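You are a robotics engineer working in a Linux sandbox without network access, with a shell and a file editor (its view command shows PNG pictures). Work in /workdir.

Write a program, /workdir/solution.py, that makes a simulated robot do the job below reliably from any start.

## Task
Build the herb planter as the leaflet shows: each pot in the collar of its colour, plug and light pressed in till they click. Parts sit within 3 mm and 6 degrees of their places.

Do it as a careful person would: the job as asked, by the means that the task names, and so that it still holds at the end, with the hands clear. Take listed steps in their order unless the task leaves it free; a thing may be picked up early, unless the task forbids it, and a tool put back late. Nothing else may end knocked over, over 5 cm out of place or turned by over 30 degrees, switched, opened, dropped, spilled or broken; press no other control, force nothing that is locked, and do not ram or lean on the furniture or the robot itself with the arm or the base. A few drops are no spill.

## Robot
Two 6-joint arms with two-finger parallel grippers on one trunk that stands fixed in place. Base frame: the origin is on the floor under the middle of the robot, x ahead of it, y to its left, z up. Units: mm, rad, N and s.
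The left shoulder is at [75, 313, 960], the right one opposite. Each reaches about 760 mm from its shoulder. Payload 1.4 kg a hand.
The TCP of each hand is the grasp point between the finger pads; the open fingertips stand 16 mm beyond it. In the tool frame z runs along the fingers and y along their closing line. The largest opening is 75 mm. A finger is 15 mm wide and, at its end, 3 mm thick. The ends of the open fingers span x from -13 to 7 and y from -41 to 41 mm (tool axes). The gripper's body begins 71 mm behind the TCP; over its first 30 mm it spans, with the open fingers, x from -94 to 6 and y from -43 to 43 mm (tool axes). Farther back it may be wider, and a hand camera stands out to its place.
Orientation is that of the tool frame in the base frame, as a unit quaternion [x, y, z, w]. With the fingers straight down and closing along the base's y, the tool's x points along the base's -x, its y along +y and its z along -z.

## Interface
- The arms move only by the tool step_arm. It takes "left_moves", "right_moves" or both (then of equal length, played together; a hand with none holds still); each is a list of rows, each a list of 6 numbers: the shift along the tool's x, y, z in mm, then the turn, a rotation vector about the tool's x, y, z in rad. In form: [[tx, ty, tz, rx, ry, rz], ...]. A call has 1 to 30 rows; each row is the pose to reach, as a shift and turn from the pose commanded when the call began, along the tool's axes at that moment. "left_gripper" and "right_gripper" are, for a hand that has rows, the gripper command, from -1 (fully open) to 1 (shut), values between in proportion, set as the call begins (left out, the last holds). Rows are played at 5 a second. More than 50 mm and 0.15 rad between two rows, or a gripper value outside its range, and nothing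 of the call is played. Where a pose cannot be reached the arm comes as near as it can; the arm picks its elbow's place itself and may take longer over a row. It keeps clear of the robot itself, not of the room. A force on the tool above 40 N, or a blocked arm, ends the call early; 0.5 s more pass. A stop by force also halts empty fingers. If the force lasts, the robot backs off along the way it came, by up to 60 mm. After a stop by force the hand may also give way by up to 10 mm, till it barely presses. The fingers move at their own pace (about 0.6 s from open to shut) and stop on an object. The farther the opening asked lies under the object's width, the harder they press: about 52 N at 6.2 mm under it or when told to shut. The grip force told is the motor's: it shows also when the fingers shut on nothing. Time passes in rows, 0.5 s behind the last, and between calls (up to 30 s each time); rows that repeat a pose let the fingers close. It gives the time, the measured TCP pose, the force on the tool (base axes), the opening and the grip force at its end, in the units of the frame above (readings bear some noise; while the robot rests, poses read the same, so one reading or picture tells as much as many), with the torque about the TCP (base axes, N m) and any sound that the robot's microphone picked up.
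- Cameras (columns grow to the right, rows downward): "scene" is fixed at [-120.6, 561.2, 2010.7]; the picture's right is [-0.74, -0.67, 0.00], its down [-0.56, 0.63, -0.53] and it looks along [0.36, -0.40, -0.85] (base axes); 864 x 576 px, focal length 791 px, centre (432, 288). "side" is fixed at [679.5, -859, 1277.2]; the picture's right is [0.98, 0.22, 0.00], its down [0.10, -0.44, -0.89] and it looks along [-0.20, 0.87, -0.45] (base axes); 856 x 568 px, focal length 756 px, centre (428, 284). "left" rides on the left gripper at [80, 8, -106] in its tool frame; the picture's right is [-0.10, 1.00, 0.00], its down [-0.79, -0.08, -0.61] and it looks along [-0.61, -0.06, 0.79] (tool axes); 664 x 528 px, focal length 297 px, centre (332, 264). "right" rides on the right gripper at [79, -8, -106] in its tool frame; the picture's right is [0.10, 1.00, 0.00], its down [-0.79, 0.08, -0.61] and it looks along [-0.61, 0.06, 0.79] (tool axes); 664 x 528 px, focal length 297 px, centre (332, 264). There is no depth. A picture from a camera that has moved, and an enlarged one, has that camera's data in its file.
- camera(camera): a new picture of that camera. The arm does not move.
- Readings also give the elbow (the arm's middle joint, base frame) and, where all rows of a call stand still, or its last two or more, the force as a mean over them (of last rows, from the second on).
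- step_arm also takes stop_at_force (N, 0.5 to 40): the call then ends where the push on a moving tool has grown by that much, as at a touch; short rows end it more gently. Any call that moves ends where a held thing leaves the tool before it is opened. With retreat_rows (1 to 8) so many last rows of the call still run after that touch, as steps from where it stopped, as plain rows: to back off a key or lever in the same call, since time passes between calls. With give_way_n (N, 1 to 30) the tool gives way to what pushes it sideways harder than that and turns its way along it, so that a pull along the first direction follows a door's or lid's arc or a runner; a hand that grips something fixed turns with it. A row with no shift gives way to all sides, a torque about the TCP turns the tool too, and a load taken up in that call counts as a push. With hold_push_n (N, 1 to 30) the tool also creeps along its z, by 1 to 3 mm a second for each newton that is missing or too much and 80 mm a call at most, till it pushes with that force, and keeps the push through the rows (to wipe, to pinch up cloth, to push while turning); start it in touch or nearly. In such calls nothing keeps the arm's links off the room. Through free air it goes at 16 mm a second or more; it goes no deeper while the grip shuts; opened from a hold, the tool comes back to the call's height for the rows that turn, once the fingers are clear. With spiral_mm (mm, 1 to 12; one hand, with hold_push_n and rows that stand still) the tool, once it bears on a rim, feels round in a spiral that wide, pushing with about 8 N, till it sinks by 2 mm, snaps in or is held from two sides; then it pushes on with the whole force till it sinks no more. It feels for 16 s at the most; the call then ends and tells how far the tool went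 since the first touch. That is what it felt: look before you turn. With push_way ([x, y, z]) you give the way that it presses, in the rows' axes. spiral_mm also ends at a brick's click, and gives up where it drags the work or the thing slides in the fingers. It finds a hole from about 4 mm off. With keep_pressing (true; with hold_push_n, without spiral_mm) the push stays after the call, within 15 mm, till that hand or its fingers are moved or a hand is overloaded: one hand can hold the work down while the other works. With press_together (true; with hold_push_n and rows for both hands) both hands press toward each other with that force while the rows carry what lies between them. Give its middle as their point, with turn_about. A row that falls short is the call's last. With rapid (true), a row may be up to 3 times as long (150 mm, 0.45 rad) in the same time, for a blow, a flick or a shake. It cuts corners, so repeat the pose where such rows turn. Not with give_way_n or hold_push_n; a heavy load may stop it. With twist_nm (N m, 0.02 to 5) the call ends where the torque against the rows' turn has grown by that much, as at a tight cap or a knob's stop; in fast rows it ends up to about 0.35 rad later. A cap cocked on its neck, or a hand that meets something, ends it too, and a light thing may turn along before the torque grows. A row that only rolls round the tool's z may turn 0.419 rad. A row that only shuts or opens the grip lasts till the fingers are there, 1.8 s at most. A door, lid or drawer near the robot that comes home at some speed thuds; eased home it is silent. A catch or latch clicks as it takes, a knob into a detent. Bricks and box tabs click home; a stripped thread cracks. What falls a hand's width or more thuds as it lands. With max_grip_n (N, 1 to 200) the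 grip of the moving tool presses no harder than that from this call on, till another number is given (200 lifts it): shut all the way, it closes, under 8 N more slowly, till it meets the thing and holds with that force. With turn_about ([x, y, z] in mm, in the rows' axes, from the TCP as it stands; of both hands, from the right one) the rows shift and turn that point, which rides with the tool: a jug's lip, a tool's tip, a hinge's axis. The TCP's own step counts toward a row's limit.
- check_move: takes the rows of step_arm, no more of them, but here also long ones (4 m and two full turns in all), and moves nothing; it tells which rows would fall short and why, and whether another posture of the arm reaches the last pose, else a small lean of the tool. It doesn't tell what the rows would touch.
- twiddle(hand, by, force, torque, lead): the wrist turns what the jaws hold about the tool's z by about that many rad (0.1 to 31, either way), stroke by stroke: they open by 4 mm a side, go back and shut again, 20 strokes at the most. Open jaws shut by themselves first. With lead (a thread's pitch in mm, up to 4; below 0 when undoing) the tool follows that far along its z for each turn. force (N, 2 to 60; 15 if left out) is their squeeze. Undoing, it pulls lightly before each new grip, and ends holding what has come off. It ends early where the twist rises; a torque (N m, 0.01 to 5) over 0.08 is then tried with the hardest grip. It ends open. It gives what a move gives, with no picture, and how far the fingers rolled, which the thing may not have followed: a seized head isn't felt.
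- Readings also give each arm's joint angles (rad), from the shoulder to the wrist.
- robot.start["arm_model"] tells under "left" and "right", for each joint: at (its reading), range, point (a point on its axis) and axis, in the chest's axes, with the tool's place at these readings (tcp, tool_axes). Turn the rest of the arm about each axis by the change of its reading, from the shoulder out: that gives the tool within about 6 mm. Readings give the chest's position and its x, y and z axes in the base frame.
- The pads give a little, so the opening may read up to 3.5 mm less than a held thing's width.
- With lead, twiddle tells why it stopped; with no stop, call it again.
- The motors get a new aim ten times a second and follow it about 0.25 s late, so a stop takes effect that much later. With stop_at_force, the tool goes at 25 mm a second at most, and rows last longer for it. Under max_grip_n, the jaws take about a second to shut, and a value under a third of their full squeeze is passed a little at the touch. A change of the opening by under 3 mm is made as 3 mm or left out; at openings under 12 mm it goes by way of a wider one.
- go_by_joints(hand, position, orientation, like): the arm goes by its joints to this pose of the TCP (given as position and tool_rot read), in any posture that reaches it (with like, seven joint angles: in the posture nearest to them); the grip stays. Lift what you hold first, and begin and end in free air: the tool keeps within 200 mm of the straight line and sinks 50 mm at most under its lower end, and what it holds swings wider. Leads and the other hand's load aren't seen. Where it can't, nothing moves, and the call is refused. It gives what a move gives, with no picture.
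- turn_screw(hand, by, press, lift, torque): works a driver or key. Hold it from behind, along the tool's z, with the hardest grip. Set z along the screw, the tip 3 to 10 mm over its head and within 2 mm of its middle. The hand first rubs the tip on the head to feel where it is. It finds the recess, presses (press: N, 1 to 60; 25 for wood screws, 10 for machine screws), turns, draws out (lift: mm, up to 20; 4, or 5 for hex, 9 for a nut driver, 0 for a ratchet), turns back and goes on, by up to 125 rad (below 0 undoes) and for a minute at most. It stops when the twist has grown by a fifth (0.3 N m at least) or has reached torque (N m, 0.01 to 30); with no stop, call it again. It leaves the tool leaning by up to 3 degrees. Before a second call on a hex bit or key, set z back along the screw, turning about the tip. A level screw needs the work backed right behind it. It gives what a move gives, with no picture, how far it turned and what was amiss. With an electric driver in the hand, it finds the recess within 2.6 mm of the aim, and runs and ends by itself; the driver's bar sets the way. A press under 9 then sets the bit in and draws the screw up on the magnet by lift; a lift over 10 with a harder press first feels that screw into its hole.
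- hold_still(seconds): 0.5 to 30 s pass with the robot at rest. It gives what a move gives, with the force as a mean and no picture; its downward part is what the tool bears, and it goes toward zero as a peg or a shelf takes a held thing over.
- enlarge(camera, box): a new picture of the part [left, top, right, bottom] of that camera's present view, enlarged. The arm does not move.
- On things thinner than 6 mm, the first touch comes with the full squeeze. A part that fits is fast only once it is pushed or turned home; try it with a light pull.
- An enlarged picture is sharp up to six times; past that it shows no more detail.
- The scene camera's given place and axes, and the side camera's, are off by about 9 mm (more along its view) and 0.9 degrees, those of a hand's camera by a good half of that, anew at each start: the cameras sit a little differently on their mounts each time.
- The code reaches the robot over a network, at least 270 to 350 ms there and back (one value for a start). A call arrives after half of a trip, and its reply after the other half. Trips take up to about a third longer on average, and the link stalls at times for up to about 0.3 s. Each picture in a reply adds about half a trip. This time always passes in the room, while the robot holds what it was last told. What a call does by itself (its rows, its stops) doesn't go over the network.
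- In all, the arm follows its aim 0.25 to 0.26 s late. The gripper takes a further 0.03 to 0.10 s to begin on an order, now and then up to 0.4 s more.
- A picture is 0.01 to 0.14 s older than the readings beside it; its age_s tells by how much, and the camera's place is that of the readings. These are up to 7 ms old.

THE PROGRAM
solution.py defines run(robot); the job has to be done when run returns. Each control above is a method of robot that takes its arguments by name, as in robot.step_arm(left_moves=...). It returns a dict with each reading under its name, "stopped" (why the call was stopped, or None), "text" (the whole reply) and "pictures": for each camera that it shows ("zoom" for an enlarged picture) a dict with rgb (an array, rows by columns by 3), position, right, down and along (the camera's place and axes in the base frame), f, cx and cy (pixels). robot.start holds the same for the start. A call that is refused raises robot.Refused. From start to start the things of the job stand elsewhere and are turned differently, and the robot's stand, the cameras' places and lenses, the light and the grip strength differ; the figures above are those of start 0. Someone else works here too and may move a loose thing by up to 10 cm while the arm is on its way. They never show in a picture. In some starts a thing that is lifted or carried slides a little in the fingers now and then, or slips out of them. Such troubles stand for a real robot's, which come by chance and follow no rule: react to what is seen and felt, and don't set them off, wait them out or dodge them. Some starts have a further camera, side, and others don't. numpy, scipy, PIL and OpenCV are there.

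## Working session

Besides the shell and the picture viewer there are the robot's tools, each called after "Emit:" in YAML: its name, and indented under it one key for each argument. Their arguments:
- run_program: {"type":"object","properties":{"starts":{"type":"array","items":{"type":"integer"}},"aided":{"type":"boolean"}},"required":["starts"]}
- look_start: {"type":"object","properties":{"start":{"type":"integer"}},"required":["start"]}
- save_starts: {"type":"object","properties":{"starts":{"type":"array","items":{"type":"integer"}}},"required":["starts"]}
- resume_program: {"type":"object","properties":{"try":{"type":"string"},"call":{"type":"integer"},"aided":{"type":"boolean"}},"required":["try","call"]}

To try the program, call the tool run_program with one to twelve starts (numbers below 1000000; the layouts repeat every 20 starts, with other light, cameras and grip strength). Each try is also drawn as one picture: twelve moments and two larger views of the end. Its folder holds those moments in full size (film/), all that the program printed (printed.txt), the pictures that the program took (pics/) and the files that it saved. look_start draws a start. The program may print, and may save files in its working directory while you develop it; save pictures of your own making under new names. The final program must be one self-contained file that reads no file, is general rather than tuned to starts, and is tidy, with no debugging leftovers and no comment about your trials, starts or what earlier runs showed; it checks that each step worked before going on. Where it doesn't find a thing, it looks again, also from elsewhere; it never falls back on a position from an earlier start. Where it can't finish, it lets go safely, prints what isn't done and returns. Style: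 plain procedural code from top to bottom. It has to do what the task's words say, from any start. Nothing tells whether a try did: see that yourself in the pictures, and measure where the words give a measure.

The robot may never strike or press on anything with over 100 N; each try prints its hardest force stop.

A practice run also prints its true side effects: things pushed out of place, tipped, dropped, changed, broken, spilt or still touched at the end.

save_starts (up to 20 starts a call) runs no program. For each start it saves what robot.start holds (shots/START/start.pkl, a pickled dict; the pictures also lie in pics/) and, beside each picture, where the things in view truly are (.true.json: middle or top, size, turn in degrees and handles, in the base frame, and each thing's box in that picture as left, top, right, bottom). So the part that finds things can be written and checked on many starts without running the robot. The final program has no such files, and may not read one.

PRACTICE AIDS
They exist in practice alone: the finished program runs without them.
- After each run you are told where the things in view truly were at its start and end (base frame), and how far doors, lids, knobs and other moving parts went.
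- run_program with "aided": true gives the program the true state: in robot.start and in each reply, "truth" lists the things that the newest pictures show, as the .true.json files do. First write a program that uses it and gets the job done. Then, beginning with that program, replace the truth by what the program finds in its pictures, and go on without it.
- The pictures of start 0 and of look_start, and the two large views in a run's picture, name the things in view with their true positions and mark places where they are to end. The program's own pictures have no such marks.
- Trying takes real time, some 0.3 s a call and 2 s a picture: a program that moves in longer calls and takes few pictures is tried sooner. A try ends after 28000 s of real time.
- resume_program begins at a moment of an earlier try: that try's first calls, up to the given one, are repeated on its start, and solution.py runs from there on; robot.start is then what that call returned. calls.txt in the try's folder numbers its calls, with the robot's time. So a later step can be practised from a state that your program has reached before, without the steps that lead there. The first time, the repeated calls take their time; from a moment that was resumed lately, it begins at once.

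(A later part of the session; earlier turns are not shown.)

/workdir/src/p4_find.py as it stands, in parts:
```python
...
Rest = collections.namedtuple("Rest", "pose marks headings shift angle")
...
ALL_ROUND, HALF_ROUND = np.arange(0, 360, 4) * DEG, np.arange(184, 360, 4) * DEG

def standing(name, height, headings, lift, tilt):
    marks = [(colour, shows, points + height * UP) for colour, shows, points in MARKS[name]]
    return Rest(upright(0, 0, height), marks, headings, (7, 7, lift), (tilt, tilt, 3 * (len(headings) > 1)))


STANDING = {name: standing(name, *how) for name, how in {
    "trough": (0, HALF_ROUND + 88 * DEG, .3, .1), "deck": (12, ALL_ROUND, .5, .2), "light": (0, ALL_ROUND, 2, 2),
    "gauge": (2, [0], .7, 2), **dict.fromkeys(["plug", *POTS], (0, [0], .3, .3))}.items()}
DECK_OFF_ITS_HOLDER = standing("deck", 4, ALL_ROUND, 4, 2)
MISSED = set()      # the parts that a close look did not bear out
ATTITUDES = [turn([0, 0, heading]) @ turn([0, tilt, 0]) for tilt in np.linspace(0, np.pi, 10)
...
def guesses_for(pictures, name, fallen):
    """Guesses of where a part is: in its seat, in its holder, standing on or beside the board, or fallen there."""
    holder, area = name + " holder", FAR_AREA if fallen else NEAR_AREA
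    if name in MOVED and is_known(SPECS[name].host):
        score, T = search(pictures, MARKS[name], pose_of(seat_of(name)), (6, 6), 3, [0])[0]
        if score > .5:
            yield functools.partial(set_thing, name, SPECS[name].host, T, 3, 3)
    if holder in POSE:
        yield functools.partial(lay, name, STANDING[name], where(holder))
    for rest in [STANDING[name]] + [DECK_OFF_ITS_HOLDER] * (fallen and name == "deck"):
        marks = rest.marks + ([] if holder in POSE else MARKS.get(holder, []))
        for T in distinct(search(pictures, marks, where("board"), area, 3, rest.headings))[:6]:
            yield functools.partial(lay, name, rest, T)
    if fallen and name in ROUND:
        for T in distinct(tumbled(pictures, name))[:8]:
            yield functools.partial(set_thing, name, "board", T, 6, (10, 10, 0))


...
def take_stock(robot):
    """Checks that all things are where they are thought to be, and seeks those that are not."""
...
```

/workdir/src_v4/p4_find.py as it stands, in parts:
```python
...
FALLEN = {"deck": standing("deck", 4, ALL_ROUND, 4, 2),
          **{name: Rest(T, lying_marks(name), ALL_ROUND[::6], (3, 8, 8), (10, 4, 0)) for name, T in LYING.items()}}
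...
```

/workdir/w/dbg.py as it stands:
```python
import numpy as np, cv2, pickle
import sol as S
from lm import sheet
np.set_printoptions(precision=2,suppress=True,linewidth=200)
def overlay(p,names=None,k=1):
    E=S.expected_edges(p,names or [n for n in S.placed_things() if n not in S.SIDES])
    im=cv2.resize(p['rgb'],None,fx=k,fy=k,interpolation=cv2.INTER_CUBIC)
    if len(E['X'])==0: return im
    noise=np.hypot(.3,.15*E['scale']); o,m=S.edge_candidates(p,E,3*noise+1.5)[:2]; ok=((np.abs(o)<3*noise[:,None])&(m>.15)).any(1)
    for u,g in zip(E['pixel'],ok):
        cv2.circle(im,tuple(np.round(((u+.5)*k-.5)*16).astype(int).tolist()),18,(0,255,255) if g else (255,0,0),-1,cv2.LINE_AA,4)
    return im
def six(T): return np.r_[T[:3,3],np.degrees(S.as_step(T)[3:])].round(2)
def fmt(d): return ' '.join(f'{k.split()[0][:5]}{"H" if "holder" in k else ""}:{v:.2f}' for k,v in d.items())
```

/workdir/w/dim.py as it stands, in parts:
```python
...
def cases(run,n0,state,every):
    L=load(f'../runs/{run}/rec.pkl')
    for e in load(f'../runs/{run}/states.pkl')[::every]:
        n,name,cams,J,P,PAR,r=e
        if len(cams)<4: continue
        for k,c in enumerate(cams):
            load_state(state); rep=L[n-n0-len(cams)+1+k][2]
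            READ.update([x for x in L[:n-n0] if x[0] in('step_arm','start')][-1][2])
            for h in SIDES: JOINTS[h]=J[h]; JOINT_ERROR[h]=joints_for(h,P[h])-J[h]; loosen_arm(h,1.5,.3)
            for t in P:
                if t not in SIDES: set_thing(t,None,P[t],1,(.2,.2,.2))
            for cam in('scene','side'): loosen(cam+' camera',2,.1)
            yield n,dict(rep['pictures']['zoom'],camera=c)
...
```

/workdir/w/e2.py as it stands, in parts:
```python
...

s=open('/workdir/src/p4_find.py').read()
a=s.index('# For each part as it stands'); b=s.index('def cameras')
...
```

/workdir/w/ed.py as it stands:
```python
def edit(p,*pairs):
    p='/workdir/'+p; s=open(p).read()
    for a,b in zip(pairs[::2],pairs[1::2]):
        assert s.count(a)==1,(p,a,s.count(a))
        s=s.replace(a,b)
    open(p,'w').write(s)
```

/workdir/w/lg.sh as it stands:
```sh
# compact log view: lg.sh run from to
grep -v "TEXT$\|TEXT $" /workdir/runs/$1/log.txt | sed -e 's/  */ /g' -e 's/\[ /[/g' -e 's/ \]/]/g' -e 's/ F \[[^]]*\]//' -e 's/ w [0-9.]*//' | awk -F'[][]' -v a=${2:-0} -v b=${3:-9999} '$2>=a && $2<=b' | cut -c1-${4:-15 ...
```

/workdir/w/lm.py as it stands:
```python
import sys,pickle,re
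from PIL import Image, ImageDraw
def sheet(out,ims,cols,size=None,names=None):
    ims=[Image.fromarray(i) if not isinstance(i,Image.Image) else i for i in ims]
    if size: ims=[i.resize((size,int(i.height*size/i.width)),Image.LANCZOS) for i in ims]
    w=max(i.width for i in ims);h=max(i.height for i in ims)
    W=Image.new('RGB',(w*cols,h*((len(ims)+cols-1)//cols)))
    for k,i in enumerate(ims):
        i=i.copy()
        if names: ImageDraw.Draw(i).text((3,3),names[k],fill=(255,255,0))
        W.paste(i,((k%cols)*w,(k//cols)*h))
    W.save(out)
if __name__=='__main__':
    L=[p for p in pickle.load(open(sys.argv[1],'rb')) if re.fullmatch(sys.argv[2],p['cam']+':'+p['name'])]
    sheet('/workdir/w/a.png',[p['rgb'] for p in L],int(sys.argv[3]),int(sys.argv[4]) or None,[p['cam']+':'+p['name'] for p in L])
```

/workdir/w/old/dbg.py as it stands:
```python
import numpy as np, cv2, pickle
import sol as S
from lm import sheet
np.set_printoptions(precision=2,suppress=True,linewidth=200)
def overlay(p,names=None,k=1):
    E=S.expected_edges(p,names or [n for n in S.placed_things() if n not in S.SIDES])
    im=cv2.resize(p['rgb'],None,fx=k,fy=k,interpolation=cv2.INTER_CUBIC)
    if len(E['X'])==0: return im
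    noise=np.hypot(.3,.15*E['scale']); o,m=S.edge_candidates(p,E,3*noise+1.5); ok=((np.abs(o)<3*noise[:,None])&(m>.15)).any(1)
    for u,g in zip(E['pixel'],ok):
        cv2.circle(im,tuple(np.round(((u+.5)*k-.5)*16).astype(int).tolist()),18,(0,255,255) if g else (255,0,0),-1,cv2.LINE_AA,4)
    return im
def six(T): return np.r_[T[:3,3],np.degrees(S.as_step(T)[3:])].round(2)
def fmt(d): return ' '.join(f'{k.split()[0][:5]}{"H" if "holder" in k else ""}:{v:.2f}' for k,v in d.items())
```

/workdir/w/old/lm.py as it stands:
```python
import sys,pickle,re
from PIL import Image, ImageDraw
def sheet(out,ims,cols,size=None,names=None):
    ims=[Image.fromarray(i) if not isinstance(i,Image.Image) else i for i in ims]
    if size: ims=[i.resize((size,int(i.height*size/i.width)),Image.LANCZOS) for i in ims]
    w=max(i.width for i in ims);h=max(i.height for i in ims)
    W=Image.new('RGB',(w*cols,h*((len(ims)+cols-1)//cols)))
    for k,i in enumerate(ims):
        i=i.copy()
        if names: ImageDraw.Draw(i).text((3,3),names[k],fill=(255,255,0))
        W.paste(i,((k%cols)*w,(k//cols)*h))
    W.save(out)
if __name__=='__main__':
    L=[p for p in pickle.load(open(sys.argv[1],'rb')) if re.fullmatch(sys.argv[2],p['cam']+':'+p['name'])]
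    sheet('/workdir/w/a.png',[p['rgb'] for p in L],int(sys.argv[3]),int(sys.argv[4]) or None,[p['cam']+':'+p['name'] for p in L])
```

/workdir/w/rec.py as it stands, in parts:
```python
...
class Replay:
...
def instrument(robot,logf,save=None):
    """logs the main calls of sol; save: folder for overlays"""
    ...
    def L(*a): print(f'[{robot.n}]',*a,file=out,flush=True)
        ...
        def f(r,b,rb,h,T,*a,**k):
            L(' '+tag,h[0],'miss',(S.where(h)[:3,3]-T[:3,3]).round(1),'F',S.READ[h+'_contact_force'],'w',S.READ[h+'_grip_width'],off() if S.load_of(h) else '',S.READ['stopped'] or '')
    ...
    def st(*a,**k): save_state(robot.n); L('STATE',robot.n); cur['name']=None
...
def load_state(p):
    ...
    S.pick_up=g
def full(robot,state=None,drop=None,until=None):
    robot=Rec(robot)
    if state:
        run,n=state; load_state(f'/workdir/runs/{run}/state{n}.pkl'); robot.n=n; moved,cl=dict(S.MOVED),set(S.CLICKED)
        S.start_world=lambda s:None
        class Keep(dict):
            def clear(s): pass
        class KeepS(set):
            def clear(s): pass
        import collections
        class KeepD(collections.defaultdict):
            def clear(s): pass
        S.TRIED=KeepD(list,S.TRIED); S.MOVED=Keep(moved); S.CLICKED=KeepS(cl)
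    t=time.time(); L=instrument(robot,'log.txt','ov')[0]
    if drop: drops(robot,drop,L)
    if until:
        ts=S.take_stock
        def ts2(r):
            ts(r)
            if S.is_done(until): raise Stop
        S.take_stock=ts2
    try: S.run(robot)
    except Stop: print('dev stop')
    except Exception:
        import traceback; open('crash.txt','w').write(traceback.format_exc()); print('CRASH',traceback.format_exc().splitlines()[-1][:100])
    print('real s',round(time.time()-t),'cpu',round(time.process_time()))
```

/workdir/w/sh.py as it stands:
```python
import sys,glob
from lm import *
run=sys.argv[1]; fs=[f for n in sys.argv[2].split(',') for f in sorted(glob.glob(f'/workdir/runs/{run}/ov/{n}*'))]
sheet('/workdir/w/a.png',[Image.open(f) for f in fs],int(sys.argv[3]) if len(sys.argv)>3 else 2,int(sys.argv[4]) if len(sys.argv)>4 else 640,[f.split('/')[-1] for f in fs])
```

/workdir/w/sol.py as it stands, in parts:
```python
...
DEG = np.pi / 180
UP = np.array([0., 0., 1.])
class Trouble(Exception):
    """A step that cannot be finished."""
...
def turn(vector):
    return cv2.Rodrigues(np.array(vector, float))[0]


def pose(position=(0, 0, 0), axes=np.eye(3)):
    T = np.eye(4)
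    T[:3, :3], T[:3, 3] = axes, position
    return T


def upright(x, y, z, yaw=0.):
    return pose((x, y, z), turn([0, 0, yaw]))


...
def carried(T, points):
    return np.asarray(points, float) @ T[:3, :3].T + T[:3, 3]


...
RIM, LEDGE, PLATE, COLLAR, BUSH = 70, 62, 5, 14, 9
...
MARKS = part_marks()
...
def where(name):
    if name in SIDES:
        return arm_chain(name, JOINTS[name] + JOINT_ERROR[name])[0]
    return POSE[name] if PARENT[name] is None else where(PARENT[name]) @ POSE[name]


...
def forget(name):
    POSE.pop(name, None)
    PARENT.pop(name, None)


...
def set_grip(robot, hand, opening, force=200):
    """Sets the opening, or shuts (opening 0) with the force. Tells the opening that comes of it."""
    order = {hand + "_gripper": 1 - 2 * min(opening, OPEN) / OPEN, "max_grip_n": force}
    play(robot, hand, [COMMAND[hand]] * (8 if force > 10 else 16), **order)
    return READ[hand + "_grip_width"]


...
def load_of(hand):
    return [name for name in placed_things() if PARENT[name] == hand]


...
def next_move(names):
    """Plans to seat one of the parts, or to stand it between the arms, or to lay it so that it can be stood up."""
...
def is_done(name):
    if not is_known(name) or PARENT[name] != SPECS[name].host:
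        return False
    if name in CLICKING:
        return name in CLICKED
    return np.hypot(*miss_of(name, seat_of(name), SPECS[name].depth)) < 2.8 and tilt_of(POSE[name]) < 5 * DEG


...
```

View /workdir/runs/047_start62/film.png

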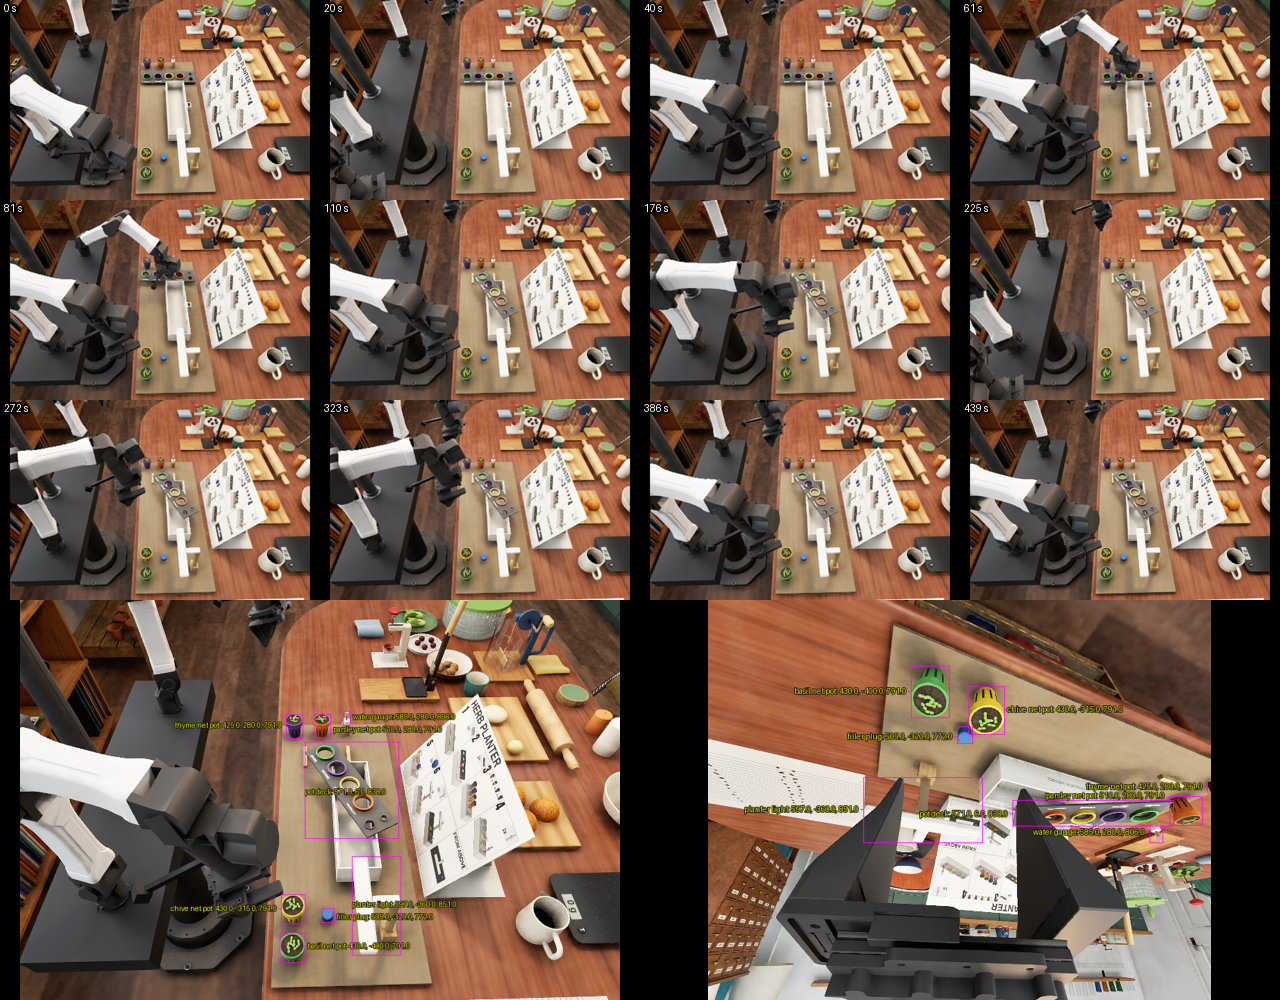

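```bash
cd /workdir; rm -rf src_v6; cp -r src src_v6; cd w; python - <<'E'
from ed import edit
import os; os.chdir('/workdir')
edit('src/p4_find.py',
'''def standing(name, height, headings, lift, tilt):
    marks = [(colour, shows, points + height * UP) for colour, shows, points in MARKS[name]]
    return Rest(upright(0, 0, height), marks, headings, (7, 7, lift), (tilt, tilt, 3 * (len(headings) > 1)))
''','''def standing(name, height, headings, lift, tilt, slope=0):
    T, step = pose(height * UP, turn([0, slope * DEG, 0])), (1e-6, 1e-6, 4 if slope else 1)
    marks = [(colour, shows, np.round(carried(T, points) / step) * step) for colour, shows, points in MARKS[name]]
    return Rest(T, marks, headings, (7, 7, lift), (tilt, tilt, 3 * (len(headings) > 1)))
''',
'''DECK_OFF_ITS_HOLDER = standing("deck", 4, ALL_ROUND, 4, 2)
''','''FALLEN = {"deck": [standing("deck", height, ALL_ROUND, 4, 4, slope)      # on the board, on the rim, or on both
                   for height, slope in ((4, 0), (RIM, 0), (40, 14), (40, -14), (58, 21), (58, -21))]}
''',
'''[STANDING[name]] + [DECK_OFF_ITS_HOLDER] * (fallen and name == "deck"):''','''[STANDING[name]] + FALLEN.get(name, []) * fallen:''')
E
sh mk.sh; cat > t3.py <<'E'
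import rec,sol as S,sys,numpy as np,time
run,n=sys.argv[1],int(sys.argv[2])
R=rec.Replay(f'/workdir/runs/{run}/rec.pkl'); rec.load_state(f'/workdir/runs/{run}/state{n}.pkl'); R.n=n
rec.instrument(R,sys.stdout)
t=time.time()
for h in S.SIDES:
    for k in S.load_of(h): S.forget(k)
S.take_stock(R); print([k for k in S.SPECS if S.is_done(k)],time.time()-t)
S.next_move([sys.argv[3]])
E
python t3.py 047_start62 38 deck 2>&1 | cut -c1-170 | tail -30; grep -h -B3 "left the tool" /workdir/runs/*/log.txt | grep -c PRINT; for r in /workdir/runs/*/log.txt; do awk -v r=$r '/PLAN/{p=$3" "$4} /TEXT.*left the tool/{split(r,a,"/"); print a[4], $1, p}' $r; done
```

```text
[38]   TEXT stopped in row 26 (left hand): the held thing left the tool; the commanded pose is now the measured one
Traceback (most recent call last):
  File "/workdir/w/t3.py", line 8, in <module>
    S.take_stock(R); print([k for k in S.SPECS if S.is_done(k)],time.time()-t)
    ~~~~~~~~~~~~^^^
  File "/workdir/w/rec.py", line 60, in g
    r=f(*a,**k)
  File "/workdir/w/sol.py", line 1096, in take_stock
    travel(robot, hand, lookout(hand, number))
    ~~~~~~^^^^^^^^^^^^^^^^^^^^^^^^^^^^^^^^^^^^
  File "/workdir/w/rec.py", line 60, in g
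    r=f(*a,**k)
  File "/workdir/w/sol.py", line 920, in travel
    go(robot, hand, subdivide(hand, path, *((20, .07) if load_of(hand) else (30, .1))))
    ~~^^^^^^^^^^^^^^^^^^^^^^^^^^^^^^^^^^^^^^^^^^^^^^^^^^^^^^^^^^^^^^^^^^^^^^^^^^^^^^^^^
  File "/workdir/w/sol.py", line 792, in go
    raise Trouble(f"the {hand} arm fell short: {stopped}")
sol.Trouble: the left arm fell short: stopped in row 26 (left hand): the held thing left the tool; the commanded pose is now the measured one
15
039_start73 [368] chive pot
039_start75 [111] parsley pot
040_start57 [322] chive pot
042_start86 [160] parsley pot
043_start86 [189] parsley pot
044_start101 [89] deck right
044_start106 [174] parsley pot
044_start92 [185] parsley pot
045_start108 [94] deck right
045_start108 [143] deck right
046_start49 [158] chive pot
047_start56 [521] light right
047_start62 [38] deck left
047_start75 [237] thyme pot
047_start76 [553] light right
047_start94 [238] thyme pot
```

```bash
cd /workdir; cat > solution.py <<'E'
import sys; sys.path.insert(0,'/workdir/w')
import rec
def run(robot): rec.full(robot,('047_start62',38),until='deck')
E
sed -n 36,42p runs/047_start62/calls.txt | cut -c1-120
```

```text
36 91.3 s enlarge
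37 91.8 s enlarge
38 99.6 s step_arm
39 102.0 s step_arm
40 104.8 s step_arm
41 110.3 s step_arm
42 112.5 s step_arm
```

Emit:
resume_program:
  try: "047_start62"
  call: 38

```text
start 62: the program ran to its end; ended at 264 s after 73 calls; force stops 0; side effects: none; picture: runs/048_start62/film.png
truly, at the start (base frame, mm): pot deck middle [550.0, 175.0, 780.0], turned 0.0 degrees; basil net pot middle [430.0, -400.0, 791.0], turned -90.0 degrees; thyme net pot middle [425.0, 280.0, 791.0], turned -90.0 degrees; chive net pot middle [430.0, -315.0, 791.0], turned -90.0 degrees; parsley net pot middle [510.0, 280.0, 791.0], turned -90.0 degrees; water gauge middle [585.0, 280.0, 806.0], turned -90.0 degrees; filler plug middle [505.0, -320.0, 772.0], turned -90.0 degrees; planter light middle [597.0, -360.0, 851.0], turned -90.0 degrees
truly, at the end (base frame, mm): pot deck middle [580.0, -69.0, 830.0], turned -90.0 degrees; basil net pot middle [430.0, -400.0, 791.0], turned -90.0 degrees; thyme net pot middle [425.0, 280.0, 791.0], turned -90.0 degrees; chive net pot middle [430.0, -315.0, 791.0], turned -90.0 degrees; parsley net pot middle [510.0, 280.0, 791.0], turned -90.0 degrees; water gauge middle [585.0, 280.0, 806.0], turned -90.0 degrees; filler plug middle [505.0, -320.0, 772.0], turned -90.0 degrees; planter light middle [597.0, -360.0, 851.0], turned -90.0 degrees
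dev stop
real s 209 cpu 25
```

```bash
cd /workdir; sh w/lg.sh 048_start62 38 200 140 | grep -i "find\|plan\|print\|stock"; cd w; python - <<'E'
s=open('rec.py').read()
s=s.replace("def full(robot,state=None,drop=None,until=None):",'''def midway(robot,name,L,lo=.15,hi=.8):
    rng=np.random.default_rng(int(abs(robot.start['pictures']['scene']['position'][0])*1000)); f=S.go; ft=S.travel; st={'in':False,'done':False}
    def t(rb,hand,goal):
        st['in']=name in S.load_of(hand) and not st['done']
        try: ft(rb,hand,goal)
        finally: st['in']=False
    def g(rb,hand,path):
        if not st['in']: return f(rb,hand,path)
        st['done']=True; st['in']=False; u=rng.uniform(lo,hi)
        f(rb,hand,path[:max(1,int(len(path)*u))]); L('DROP',name,round(u,2),six(S.where(name)).round())
        S.set_grip(rb,hand,75); S.forget(name); raise S.Trouble('dev drop')
    S.travel=t; S.go=g
def full(robot,state=None,drop=None,until=None,mid=None):''').replace("    if until:\n","    if mid: midway(robot,mid,L)\n    if until:\n")
open('rec.py','w').write(s)
E
cat > ../solution.py <<'E'
import sys; sys.path.insert(0,'/workdir/w')
import rec
def run(robot): rec.full(robot,until='deck',mid='deck')
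E
cd ..; rm -rf runs/03[0-9]_* runs/04[0-3]_*/ov; df -h . | tail -1
```

```text
[47] FIND deck True [573.8 8.3 830.9 0.3 -0. -62.9]
[47] STOCK done: []
[47] PLAN deck right w52 | head 27 lean 40 | head 0 lean 40 to trough t 22
[111] STOCK done: ['deck']
/dev/vda        252G   39G   44G  47% /
```

Emit:
run_program:
  starts: [41,42,43,44,45,46,47,50,51,52]

```text
start 41: the program ran to its end; ended at 304 s after 114 calls; force stops 0; side effects: none; picture: runs/049_start41/film.png
truly, at the start (base frame, mm): pot deck middle [550.0, 175.0, 780.0], turned 0.0 degrees; basil net pot middle [430.0, -400.0, 791.0], turned -90.0 degrees; thyme net pot middle [425.0, 280.0, 791.0], turned -90.0 degrees; chive net pot middle [430.0, -315.0, 791.0], turned -90.0 degrees; parsley net pot middle [510.0, 280.0, 791.0], turned -90.0 degrees; water gauge middle [585.0, 280.0, 806.0], turned -90.0 degrees; filler plug middle [505.0, -320.0, 772.0], turned -90.0 degrees; planter light middle [597.0, -360.0, 851.0], turned -90.0 degrees
truly, at the end (base frame, mm): pot deck middle [580.0, -70.0, 830.0], turned -90.0 degrees; basil net pot middle [430.0, -400.0, 791.0], turned -90.0 degrees; thyme net pot middle [425.0, 280.0, 791.0], turned -90.0 degrees; chive net pot middle [430.0, -315.0, 791.0], turned -90.0 degrees; parsley net pot middle [510.0, 280.0, 791.0], turned -90.0 degrees; water gauge middle [585.0, 280.0, 806.0], turned -90.0 degrees; filler plug middle [505.0, -320.0, 772.0], turned -90.0 degrees; planter light middle [597.0, -360.0, 851.0], turned -90.0 degrees
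[39] Trouble: dev drop
dev stop
real s 416 cpu 62

start 42: the program ran to its end; ended at 319 s after 133 calls; force stops 0; side effects: none; picture: runs/049_start42/film.png
truly, at the start (base frame, mm): pot deck middle [550.0, 175.0, 780.0], turned 0.0 degrees; basil net pot middle [430.0, -400.0, 791.0], turned -90.0 degrees; thyme net pot middle [425.0, 280.0, 791.0], turned -90.0 degrees; chive net pot middle [430.0, -315.0, 791.0], turned -90.0 degrees; parsley net pot middle [510.0, 280.0, 791.0], turned -90.0 degrees; water gauge middle [585.0, 280.0, 806.0], turned -90.0 degrees; filler plug middle [505.0, -320.0, 772.0], turned -90.0 degrees; planter light middle [597.0, -360.0, 851.0], turned -90.0 degrees
truly, at the end (base frame, mm): pot deck middle [579.0, -70.0, 830.0], turned -90.0 degrees; basil net pot middle [430.0, -400.0, 791.0], turned -90.0 degrees; thyme net pot middle [425.0, 280.0, 791.0], turned -90.0 degrees; chive net pot middle [430.0, -315.0, 791.0], turned -90.0 degrees; parsley net pot middle [510.0, 280.0, 791.0], turned -90.0 degrees; water gauge middle [585.0, 280.0, 806.0], turned -90.0 degrees; filler plug middle [505.0, -320.0, 772.0], turned -90.0 degrees; planter light middle [597.0, -360.0, 851.0], turned -90.0 degrees
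[41] Trouble: dev drop
dev stop
real s 437 cpu 52

start 43: the program ran to its end; ended at 262 s after 107 calls; force stops 0; side effects: none; picture: runs/049_start43/film.png
truly, at the start (base frame, mm): pot deck middle [550.0, 175.0, 780.0], turned 0.0 degrees; basil net pot middle [430.0, -400.0, 791.0], turned -90.0 degrees; thyme net pot middle [425.0, 280.0, 791.0], turned -90.0 degrees; chive net pot middle [430.0, -315.0, 791.0], turned -90.0 degrees; parsley net pot middle [510.0, 280.0, 791.0], turned -90.0 degrees; water gauge middle [585.0, 280.0, 806.0], turned -90.0 degrees; filler plug middle [505.0, -320.0, 772.0], turned -90.0 degrees; planter light middle [597.0, -360.0, 851.0], turned -90.0 degrees
truly, at the end (base frame, mm): pot deck middle [580.0, -70.0, 830.0], turned -90.0 degrees; basil net pot middle [430.0, -400.0, 791.0], turned -90.0 degrees; thyme net pot middle [425.0, 280.0, 791.0], turned -90.0 degrees; chive net pot middle [430.0, -315.0, 791.0], turned -90.0 degrees; parsley net pot middle [510.0, 280.0, 791.0], turned -90.0 degrees; water gauge middle [585.0, 280.0, 806.0], turned -90.0 degrees; filler plug middle [505.0, -320.0, 772.0], turned -90.0 degrees; planter light middle [597.0, -360.0, 851.0], turned -90.0 degrees
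[38] Trouble: dev drop
dev stop
real s 356 cpu 42

start 44: the program ran to its end; ended at 317 s after 128 calls; force stops 0; side effects: none; picture: runs/049_start44/film.png
truly, at the start (base frame, mm): pot deck middle [550.0, 175.0, 780.0], turned 0.0 degrees; basil net pot middle [430.0, -400.0, 791.0], turned -90.0 degrees; thyme net pot middle [425.0, 280.0, 791.0], turned -90.0 degrees; chive net pot middle [430.0, -315.0, 791.0], turned -90.0 degrees; parsley net pot middle [510.0, 280.0, 791.0], turned -90.0 degrees; water gauge middle [585.0, 280.0, 806.0], turned -90.0 degrees; filler plug middle [505.0, -320.0, 772.0], turned -90.0 degrees; planter light middle [597.0, -360.0, 851.0], turned -90.0 degrees
truly, at the end (base frame, mm): pot deck middle [580.0, -71.0, 830.0], turned -90.0 degrees; basil net pot middle [430.0, -400.0, 791.0], turned -90.0 degrees; thyme net pot middle [425.0, 280.0, 791.0], turned -90.0 degrees; chive net pot middle [430.0, -315.0, 791.0], turned -90.0 degrees; parsley net pot middle [510.0, 280.0, 791.0], turned -90.0 degrees; water gauge middle [585.0, 280.0, 806.0], turned -90.0 degrees; filler plug middle [505.0, -320.0, 772.0], turned -90.0 degrees; planter light middle [597.0, -360.0, 851.0], turned -90.0 degrees
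[47] Trouble: dev drop
dev stop
real s 412 cpu 46

start 45: the program ran to its end; ended at 285 s after 115 calls; force stops 0; side effects: none; picture: runs/049_start45/film.png
truly, at the start (base frame, mm): pot deck middle [550.0, 175.0, 780.0], turned 0.0 degrees; basil net pot middle [430.0, -400.0, 791.0], turned -90.0 degrees; thyme net pot middle [425.0, 280.0, 791.0], turned -90.0 degrees; chive net pot middle [430.0, -315.0, 791.0], turned -90.0 degrees; parsley net pot middle [510.0, 280.0, 791.0], turned -90.0 degrees; water gauge middle [585.0, 280.0, 806.0], turned -90.0 degrees; filler plug middle [505.0, -320.0, 772.0], turned -90.0 degrees; planter light middle [597.0, -360.0, 851.0], turned -90.0 degrees
truly, at the end (base frame, mm): pot deck middle [579.0, -70.0, 830.0], turned -90.0 degrees; basil net pot middle [430.0, -400.0, 791.0], turned -90.0 degrees; thyme net pot middle [425.0, 280.0, 791.0], turned -90.0 degrees; chive net pot middle [430.0, -315.0, 791.0], turned -90.0 degrees; parsley net pot middle [510.0, 280.0, 791.0], turned -90.0 degrees; water gauge middle [585.0, 280.0, 806.0], turned -90.0 degrees; filler plug middle [505.0, -320.0, 772.0], turned -90.0 degrees; planter light middle [597.0, -360.0, 851.0], turned -90.0 degrees
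[45] Trouble: dev drop
dev stop
real s 386 cpu 41

start 46: the program ran to its end; ended at 412 s after 165 calls; force stops 0; side effects: none; picture: runs/049_start46/film.png
truly, at the start (base frame, mm): pot deck middle [550.0, 175.0, 780.0], turned 0.0 degrees; basil net pot middle [430.0, -400.0, 791.0], turned -90.0 degrees; thyme net pot middle [425.0, 280.0, 791.0], turned -90.0 degrees; chive net pot middle [430.0, -315.0, 791.0], turned -90.0 degrees; parsley net pot middle [510.0, 280.0, 791.0], turned -90.0 degrees; water gauge middle [585.0, 280.0, 806.0], turned -90.0 degrees; filler plug middle [505.0, -320.0, 772.0], turned -90.0 degrees; planter light middle [597.0, -360.0, 851.0], turned -90.0 degrees
truly, at the end (base frame, mm): pot deck middle [580.0, -69.0, 830.0], turned -90.0 degrees; basil net pot middle [430.0, -400.0, 791.0], turned -90.0 degrees; thyme net pot middle [425.0, 280.0, 791.0], turned -90.0 degrees; chive net pot middle [430.0, -315.0, 791.0], turned -90.0 degrees; parsley net pot middle [510.0, 280.0, 791.0], turned -90.0 degrees; water gauge middle [585.0, 280.0, 806.0], turned -90.0 degrees; filler plug middle [505.0, -320.0, 772.0], turned -90.0 degrees; planter light middle [597.0, -360.0, 851.0], turned -90.0 degrees
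[44] Trouble: dev drop
dev stop
real s 554 cpu 85

start 47: the program ran to its end; ended at 303 s after 120 calls; force stops 0; side effects: none; picture: runs/049_start47/film.png
truly, at the start (base frame, mm): pot deck middle [550.0, 175.0, 780.0], turned 0.0 degrees; basil net pot middle [430.0, -400.0, 791.0], turned -90.0 degrees; thyme net pot middle [425.0, 280.0, 791.0], turned -90.0 degrees; chive net pot middle [430.0, -315.0, 791.0], turned -90.0 degrees; parsley net pot middle [510.0, 280.0, 791.0], turned -90.0 degrees; water gauge middle [585.0, 280.0, 806.0], turned -90.0 degrees; filler plug middle [505.0, -320.0, 772.0], turned -90.0 degrees; planter light middle [597.0, -360.0, 851.0], turned -90.0 degrees
truly, at the end (base frame, mm): pot deck middle [581.0, -69.0, 830.0], turned -90.0 degrees; basil net pot middle [430.0, -400.0, 791.0], turned -90.0 degrees; thyme net pot middle [425.0, 280.0, 791.0], turned -90.0 degrees; chive net pot middle [430.0, -315.0, 791.0], turned -90.0 degrees; parsley net pot middle [510.0, 280.0, 791.0], turned -90.0 degrees; water gauge middle [585.0, 280.0, 806.0], turned -90.0 degrees; filler plug middle [505.0, -320.0, 772.0], turned -90.0 degrees; planter light middle [597.0, -360.0, 851.0], turned -90.0 degrees
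[41] Trouble: dev drop
dev stop
real s 391 cpu 48

start 50: the program ran to its end; ended at 275 s after 111 calls; force stops 0; side effects: none; picture: runs/049_start50/film.png
truly, at the start (base frame, mm): pot deck middle [550.0, 175.0, 780.0], turned 0.0 degrees; basil net pot middle [430.0, -400.0, 791.0], turned -90.0 degrees; thyme net pot middle [425.0, 280.0, 791.0], turned -90.0 degrees; chive net pot middle [430.0, -315.0, 791.0], turned -90.0 degrees; parsley net pot middle [510.0, 280.0, 791.0], turned -90.0 degrees; water gauge middle [585.0, 280.0, 806.0], turned -90.0 degrees; filler plug middle [505.0, -320.0, 772.0], turned -90.0 degrees; planter light middle [597.0, -360.0, 851.0], turned -90.0 degrees; planter board middle [550.0, -70.0, 778.0], turned -90.0 degrees; herb trough middle [590.0, -70.0, 796.0], turned -90.0 degrees
truly, at the end (base frame, mm): pot deck middle [581.0, -70.0, 830.0], turned -90.0 degrees; basil net pot middle [430.0, -400.0, 791.0], turned -90.0 degrees; thyme net pot middle [425.0, 280.0, 791.0], turned -90.0 degrees; chive net pot middle [430.0, -315.0, 791.0], turned -90.0 degrees; parsley net pot middle [510.0, 280.0, 791.0], turned -90.0 degrees; water gauge middle [585.0, 280.0, 806.0], turned -90.0 degrees; filler plug middle [505.0, -320.0, 772.0], turned -90.0 degrees; planter light middle [597.0, -360.0, 851.0], turned -90.0 degrees
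[42] Trouble: dev drop
dev stop
real s 339 cpu 41

start 51: the program ran to its end; ended at 388 s after 155 calls; force stops 0; side effects: none; picture: runs/049_start51/film.png
truly, at the start (base frame, mm): pot deck middle [550.0, 175.0, 780.0], turned 0.0 degrees; basil net pot middle [430.0, -400.0, 791.0], turned -90.0 degrees; thyme net pot middle [425.0, 280.0, 791.0], turned -90.0 degrees; chive net pot middle [430.0, -315.0, 791.0], turned -90.0 degrees; parsley net pot middle [510.0, 280.0, 791.0], turned -90.0 degrees; water gauge middle [585.0, 280.0, 806.0], turned -90.0 degrees; filler plug middle [505.0, -320.0, 772.0], turned -90.0 degrees; planter light middle [597.0, -360.0, 851.0], turned -90.0 degrees; planter board middle [550.0, -70.0, 778.0], turned -90.0 degrees; herb trough middle [590.0, -70.0, 796.0], turned -90.0 degrees
truly, at the end (base frame, mm): pot deck middle [579.0, -69.0, 830.0], turned -90.0 degrees; basil net pot middle [430.0, -400.0, 791.0], turned -90.0 degrees; thyme net pot middle [425.0, 280.0, 791.0], turned -90.0 degrees; chive net pot middle [430.0, -315.0, 791.0], turned -90.0 degrees; parsley net pot middle [510.0, 280.0, 791.0], turned -90.0 degrees; water gauge middle [585.0, 280.0, 806.0], turned -90.0 degrees; filler plug middle [505.0, -320.0, 772.0], turned -90.0 degrees; planter light middle [597.0, -360.0, 851.0], turned -90.0 degrees
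[44] Trouble: dev drop
[74] Trouble: the right arm fell short: stopped in row 7 (right hand): the held thing left the tool; the commanded pose is now the measured one
dev stop
real s 502 cpu 78

start 52: the program ran to its end; ended at 278 s after 112 calls; force stops 0; side effects: none; picture: runs/049_start52/film.png
truly, at the start (base frame, mm): pot deck middle [550.0, 175.0, 780.0], turned 0.0 degrees; basil net pot middle [430.0, -400.0, 791.0], turned -90.0 degrees; thyme net pot middle [425.0, 280.0, 791.0], turned -90.0 degrees; chive net pot middle [430.0, -315.0, 791.0], turned -90.0 degrees; parsley net pot middle [510.0, 280.0, 791.0], turned -90.0 degrees; water gauge middle [585.0, 280.0, 806.0], turned -90.0 degrees; filler plug middle [505.0, -320.0, 772.0], turned -90.0 degrees; planter light middle [597.0, -360.0, 851.0], turned -90.0 degrees; planter board middle [550.0, -70.0, 778.0], turned -90.0 degrees; herb trough middle [590.0, -70.0, 796.0], turned -90.0 degrees
truly, at the end (base frame, mm): pot deck middle [580.0, -70.0, 830.0], turned -90.0 degrees; basil net pot middle [430.0, -400.0, 791.0], turned -90.0 degrees; thyme net pot middle [425.0, 280.0, 791.0], turned -90.0 degrees; chive net pot middle [430.0, -315.0, 791.0], turned -90.0 degrees; parsley net pot middle [510.0, 280.0, 791.0], turned -90.0 degrees; water gauge middle [585.0, 280.0, 806.0], turned -90.0 degrees; filler plug middle [505.0, -320.0, 772.0], turned -90.0 degrees; planter light middle [597.0, -360.0, 851.0], turned -90.0 degrees
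[41] Trouble: dev drop
dev stop
real s 380 cpu 49
```

```bash
cd /workdir; for r in runs/049_*; do echo == $r; sh w/lg.sh $(basename $r) 0 999 120 | grep -i "drop \|find deck\|plan" | tail -n +3; done
```

```text
== runs/049_start41
[38] DROP deck 0.28 [507. 165. 896. 0. 2. -7.]
[46] FIND deck True [502. 164.2 773.3 -0.1 -0.4 -7.3]
[46] PLAN deck right w52 | head 52 lean 50 | head -30 lean 50 to trough t 211
== runs/049_start42
[40] DROP deck 0.52 [566. 72. 872. -7. 7. -35.]
[48] FIND deck True [564. 73.1 830.1 -0. -0.3 -35.3]
[48] PLAN deck left w52 | head 2 lean 50 | head -53 lean 50 to trough t 177
== runs/049_start43
[37] DROP deck 0.64 [571. 35. 872. -7. 7. -51.]
[45] FIND deck True [568.4 36.4 832.3 0.4 -0.7 -51.6]
[45] PLAN deck right w52 | head 38 lean 41 | head -0 lean 40 to trough t 157
== runs/049_start44
[46] DROP deck 0.51 [568. 76. 867. -6. 7. -35.]
[54] FIND deck True [565.5 77.8 832.6 0.2 -0.5 -35.9]
[54] PLAN deck left w52 | head 2 lean 51 | head -53 lean 50 to trough t 195
== runs/049_start45
[44] DROP deck 0.61 [572. 47. 869. -7. 7. -47.]
[52] FIND deck True [570.3 48.9 830.7 0.3 -0.6 -47.5]
[52] PLAN deck right w52 | head 42 lean 46 | head -0 lean 45 to trough t 186
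== runs/049_start46
[43] DROP deck 0.32 [554. 149. 867. -2. 4. -9.]
[51] FIND deck True [555.4 151.1 771.2 -0.1 -0.2 -4.8]
[51] PLAN deck left w52 | head -20 lean 35 | head -105 lean 35 to board t 233
[106] PLAN deck right w52 | head 22 lean 30 | head 22 lean 30 to trough t 392
== runs/049_start47
[40] DROP deck 0.38 [498. 129. 906. 1. 2. -22.]
[48] FIND deck True [470. 154.4 768.3 7.3 -2.4 2.6]
[48] PLAN deck right w52 | head 77 lean 48 | head -15 lean 40 to trough t 178
== runs/049_start50
[41] DROP deck 0.71 [523. 19. 888. -6. 7. -68.]
[49] FIND deck True [443.4 3.9 765.9 1.5 1.6 -87.3]
[49] PLAN deck right w52 | head 28 lean 31 | head 22 lean 30 to trough t 154
== runs/049_start51
[17] PLAN deck left w52 | head 22 lean 25 | head -68 lean 25 to board t 79
[43] DROP deck 0.69 [438. 0. 900. 0. 2. -73.]
[51] FIND deck True [440.9 3.9 757.5 -0.1 -0.3 -73.3]
[51] PLAN deck right w52 | head 46 lean 35 | head 30 lean 35 to trough t 216
[83] FIND deck True [437. 1.8 758.1 -0.1 -0.2 -73.]
[83] PLAN deck right w52 | head 17 lean 35 | head -0 lean 35 to trough t 306
== runs/049_start52
[16] PLAN deck left w52 | head 59 lean 45 | head -31 lean 45 to trough t 64
[40] DROP deck 0.73 [574. -1. 875. -6. 6. -64.]
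[48] FIND deck True [571.1 0.2 831.8 0.4 -0.8 -64.4]
[48] PLAN deck right w52 | head 32 lean 36 | head 7 lean 35 to trough t 191
```

View /workdir/runs/047_start76/film.png

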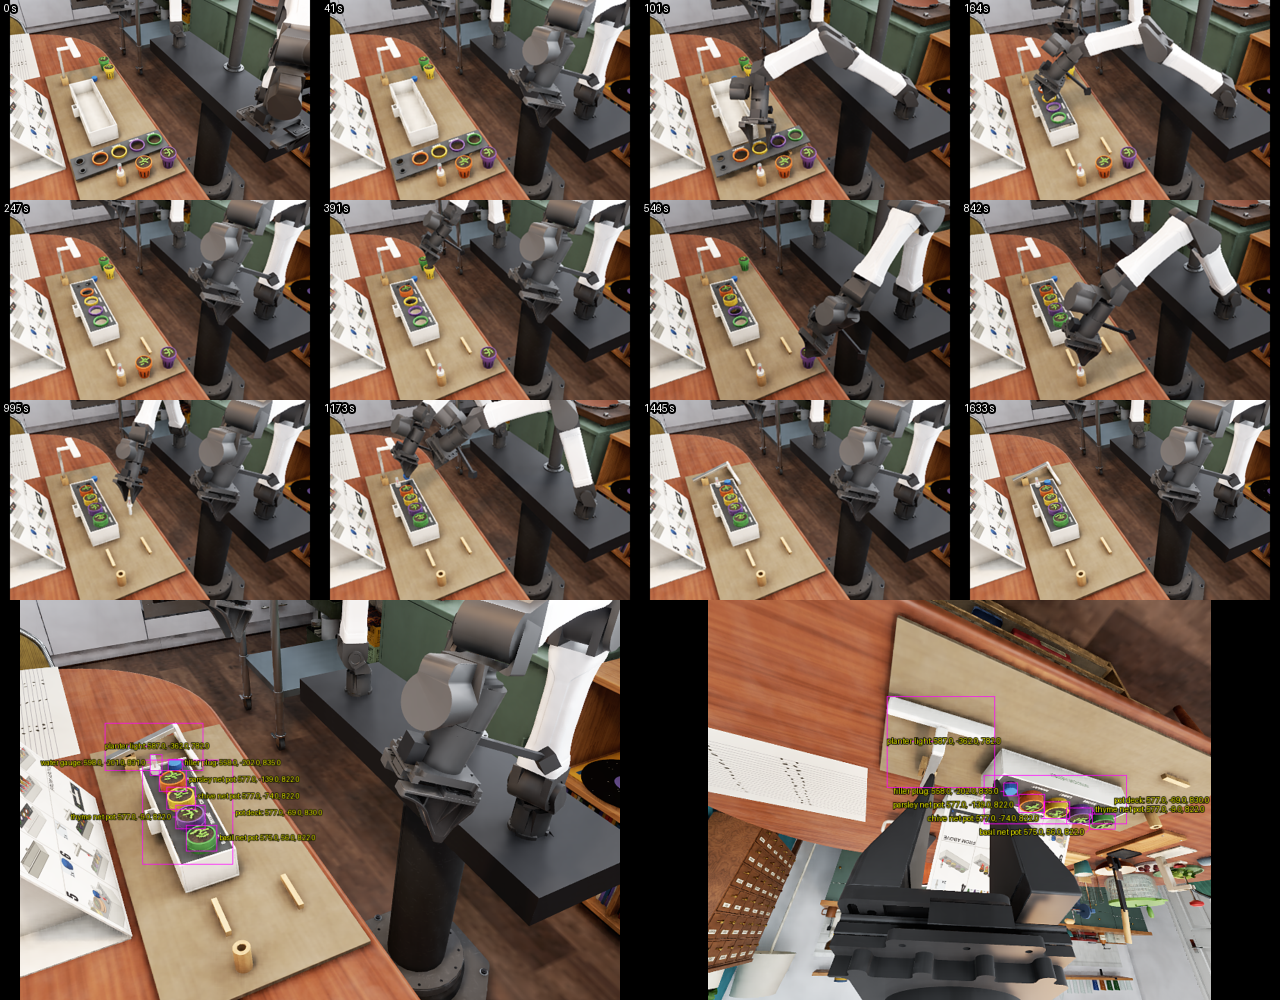

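```bash
cd /workdir; sh w/lg.sh 047_start86 318 356 150 | grep -v "travel\|glide"; cd w; python sh.py 047_start86 329,332,353 3 520
```

```text
[318] fit sc tro:93/97/3 
[318] fit sc tro:115/121/5 
[318] fit le tro:120/143/5 dL [-1.5 -0.9 -0.]
[318] fit ri tro:58/73/1 dR [-1.3 -1. -0.3]
[318] fit si tro:80/100/1 
[318] STOCK done: ['deck', 'parsl', 'chive', 'thyme', 'basil']
[318] PLAN gauge left w12 | head -5 lean 35 | head -38 lean 35 to board t 968
[320] grip l (30,) 30.0 0.0
[323] fit lesc dec:0/0/0 gau:63/112/8 at [591.9 278.8 763.4 1.7 1. -90.3] dL [0.4 -0.4 0.2]
[327] settle l miss [0.3 0. 0.4] 
[329] fit lesc dec:0/0/0 gau:53/107/6 at [592. 279. 763.5 1.8 1.1 -90.3] dL [0.4 -1.5 0.7]
[331] settle l miss [0.3 -0.4 0.1] 
[332] fit le dec:0/0/0 gau:15/77/12 at [592. 279. 763.5 1.8 1.1 -90.3] dL [-0.1 0.1 0.3]
[332] PRINT Trouble: the gauge is not where it was
[332] STATE 332
[339] fit sc tro:94/97/3 
[339] fit sc tro:116/121/5 
[339] fit le tro:121/149/3 dL [-0.2 1.1 -1.]
[339] fit ri tro:62/79/0 dR [0. -0.8 -0.4]
[339] fit si tro:80/99/0 
[339] fit scsclerisi gau:100/122/0 dL [-0. 0. -0.] dR [-0. -0. 0.]
[339] FIND gauge True [591.8 279.1 763.8 1.8 1.3 -90.2]
[339] STOCK done: ['deck', 'parsl', 'chive', 'thyme', 'basil']
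[339] PLAN gauge left w12 | head 32 lean 36 | head -38 lean 35 to board t 1023
[341] grip l (30,) 30.0 0.1
[344] fit lesc dec:0/0/0 gau:71/111/5 at [591.7 279.9 764. 2.3 1.7 -90.2] dL [1.1 -0.7 0.]
[346] settle l miss [-0.1 -0.3 0.3] 
[348] fit lesc dec:0/0/0 gau:72/114/9 at [591.7 280.1 763.9 2.6 1.9 -90.2] dL [1.2 -0.6 0.2]
[352] settle l miss [-0.4 -0. -0.6] 
[353] fit le dec:0/0/0 gau:18/76/12 at [591.6 280.1 763.8 2.7 2. -90.2] dL [-0.5 0.4 -1.]
[353] PRINT Trouble: the gauge is not where it was
[353] STATE 353
```

View /workdir/w/a.png

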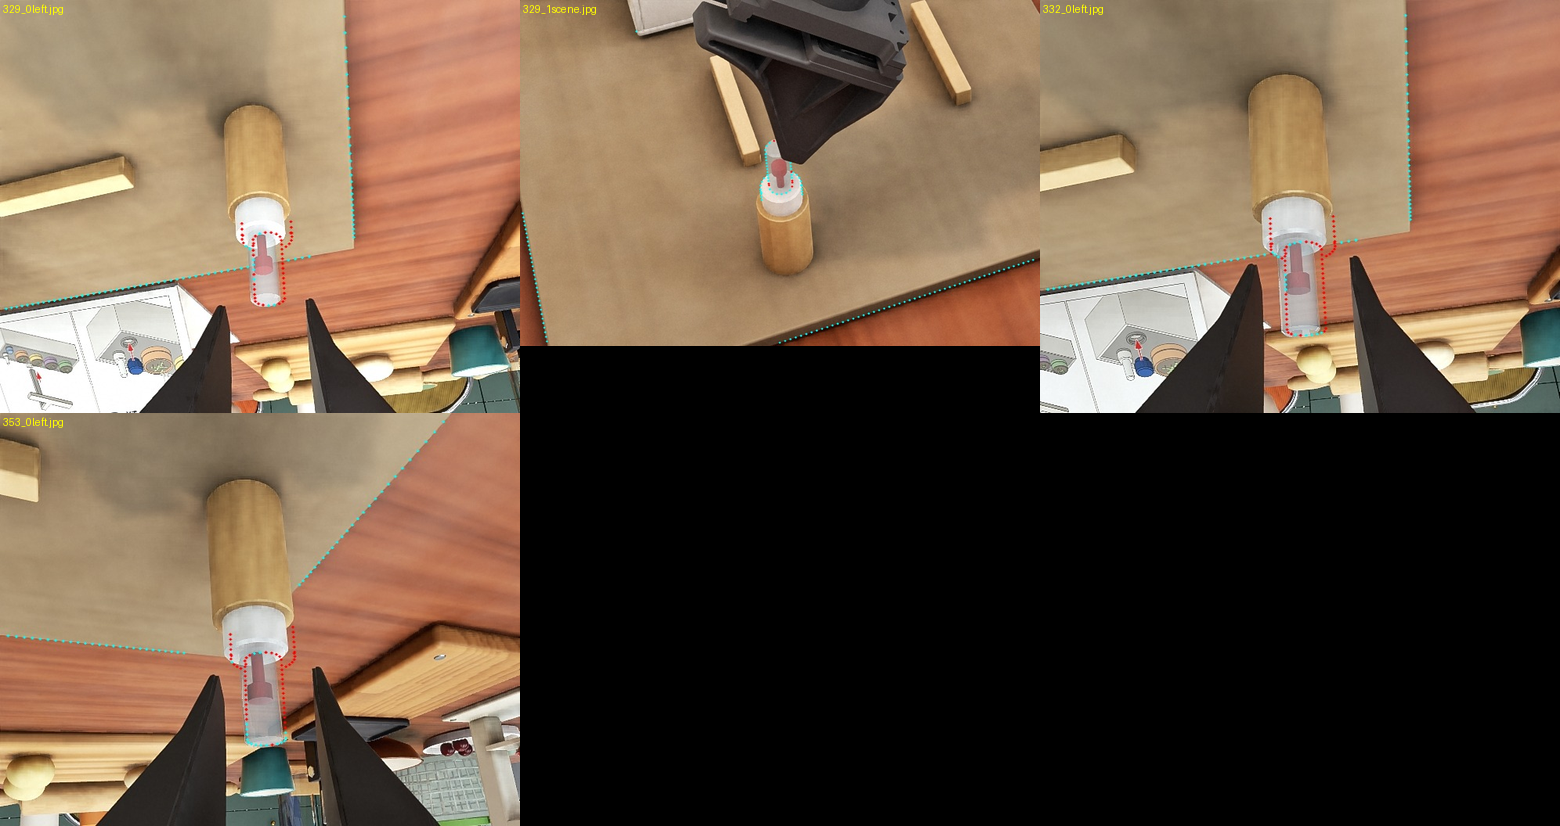

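```bash
cd /workdir/w; cat t1.py; grep -c . /dev/null; for r in ../runs/04[5-7]*/printed.txt; do grep -H "not where" $r; done | sed 's/..\/runs\///; s/\/printed.txt//'
```

```text
import rec,sol as S,numpy as np,pickle,glob,re,sys,cv2
from dbg import six,overlay
from lm import *
run='/workdir/runs/'+sys.argv[1]; N=int(sys.argv[2])
L=rec.load(run+'/rec.pkl'); st=rec.load(run+'/states.pkl')
ns=sorted(int(re.findall(r'state(\d+)',f)[0]) for f in glob.glob(run+'/state[0-9]*.pkl'))
rec.load_state(f'{run}/state{[n for n in ns if n<N][-1]}.pkl')
prev=[s for s in st if s[0]<N][-1]; now=[s for s in st if s[0]==N][0]; name=now[1]
for k in S.THINGS:
    if k in prev[4] and k not in S.SIDES and 'holder' not in k:
        if k==name: S.leave_holder(k); h=prev[5][k]; S.set_thing(k,h,np.eye(4),1.5,1.5); S.POSE[k]=S.inverse(prev[4][h])@prev[4][k]
for h in S.SIDES: S.JOINT_ERROR[h]=S.joints_for(h,prev[4][h])-prev[3][h]
S.take_readings([e for e in L[:N+1] if e[0]=='step_arm'][-1][2])
for h in S.SIDES: S.loosen(h,.005,.5)
S.loosen('trough',2,.5)
pics=[dict(L[N-len(now[2])+1+k][2]['pictures']['zoom'],camera=c) for k,c in enumerate(now[2])]
S.pictures_of=lambda *a:pics
f=S.fit
if len(sys.argv)>3: S.loosen_in_hand=lambda n,s:S.loosen(n,s,s)
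def g(*a):
    r=f(*a); print(r[name].sum((0,2)),six(S.inverse(S.pose_of(S.seat_of(name)))@S.where(name)).round(1)); return r
S.fit=g
try: S.look(None,name,0,0)
except S.Trouble as t: print(t)
sheet('/workdir/w/a.png',[Image.fromarray(overlay(p,S.anchors())) for p in pics],3,520,[p['camera'] for p in pics])
0
045_start106:[228] Trouble: the chive pot is not where it was
045_start106:[758] Trouble: the light is not where it was
045_start111:[613] Trouble: the light is not where it was
046_start118:[451] Trouble: the plug is not where it was
046_start49:[367] Trouble: the gauge is not where it was
047_start61:[198] Trouble: the chive pot is not where it was
047_start86:[332] Trouble: the gauge is not where it was
047_start86:[353] Trouble: the gauge is not where it was
```

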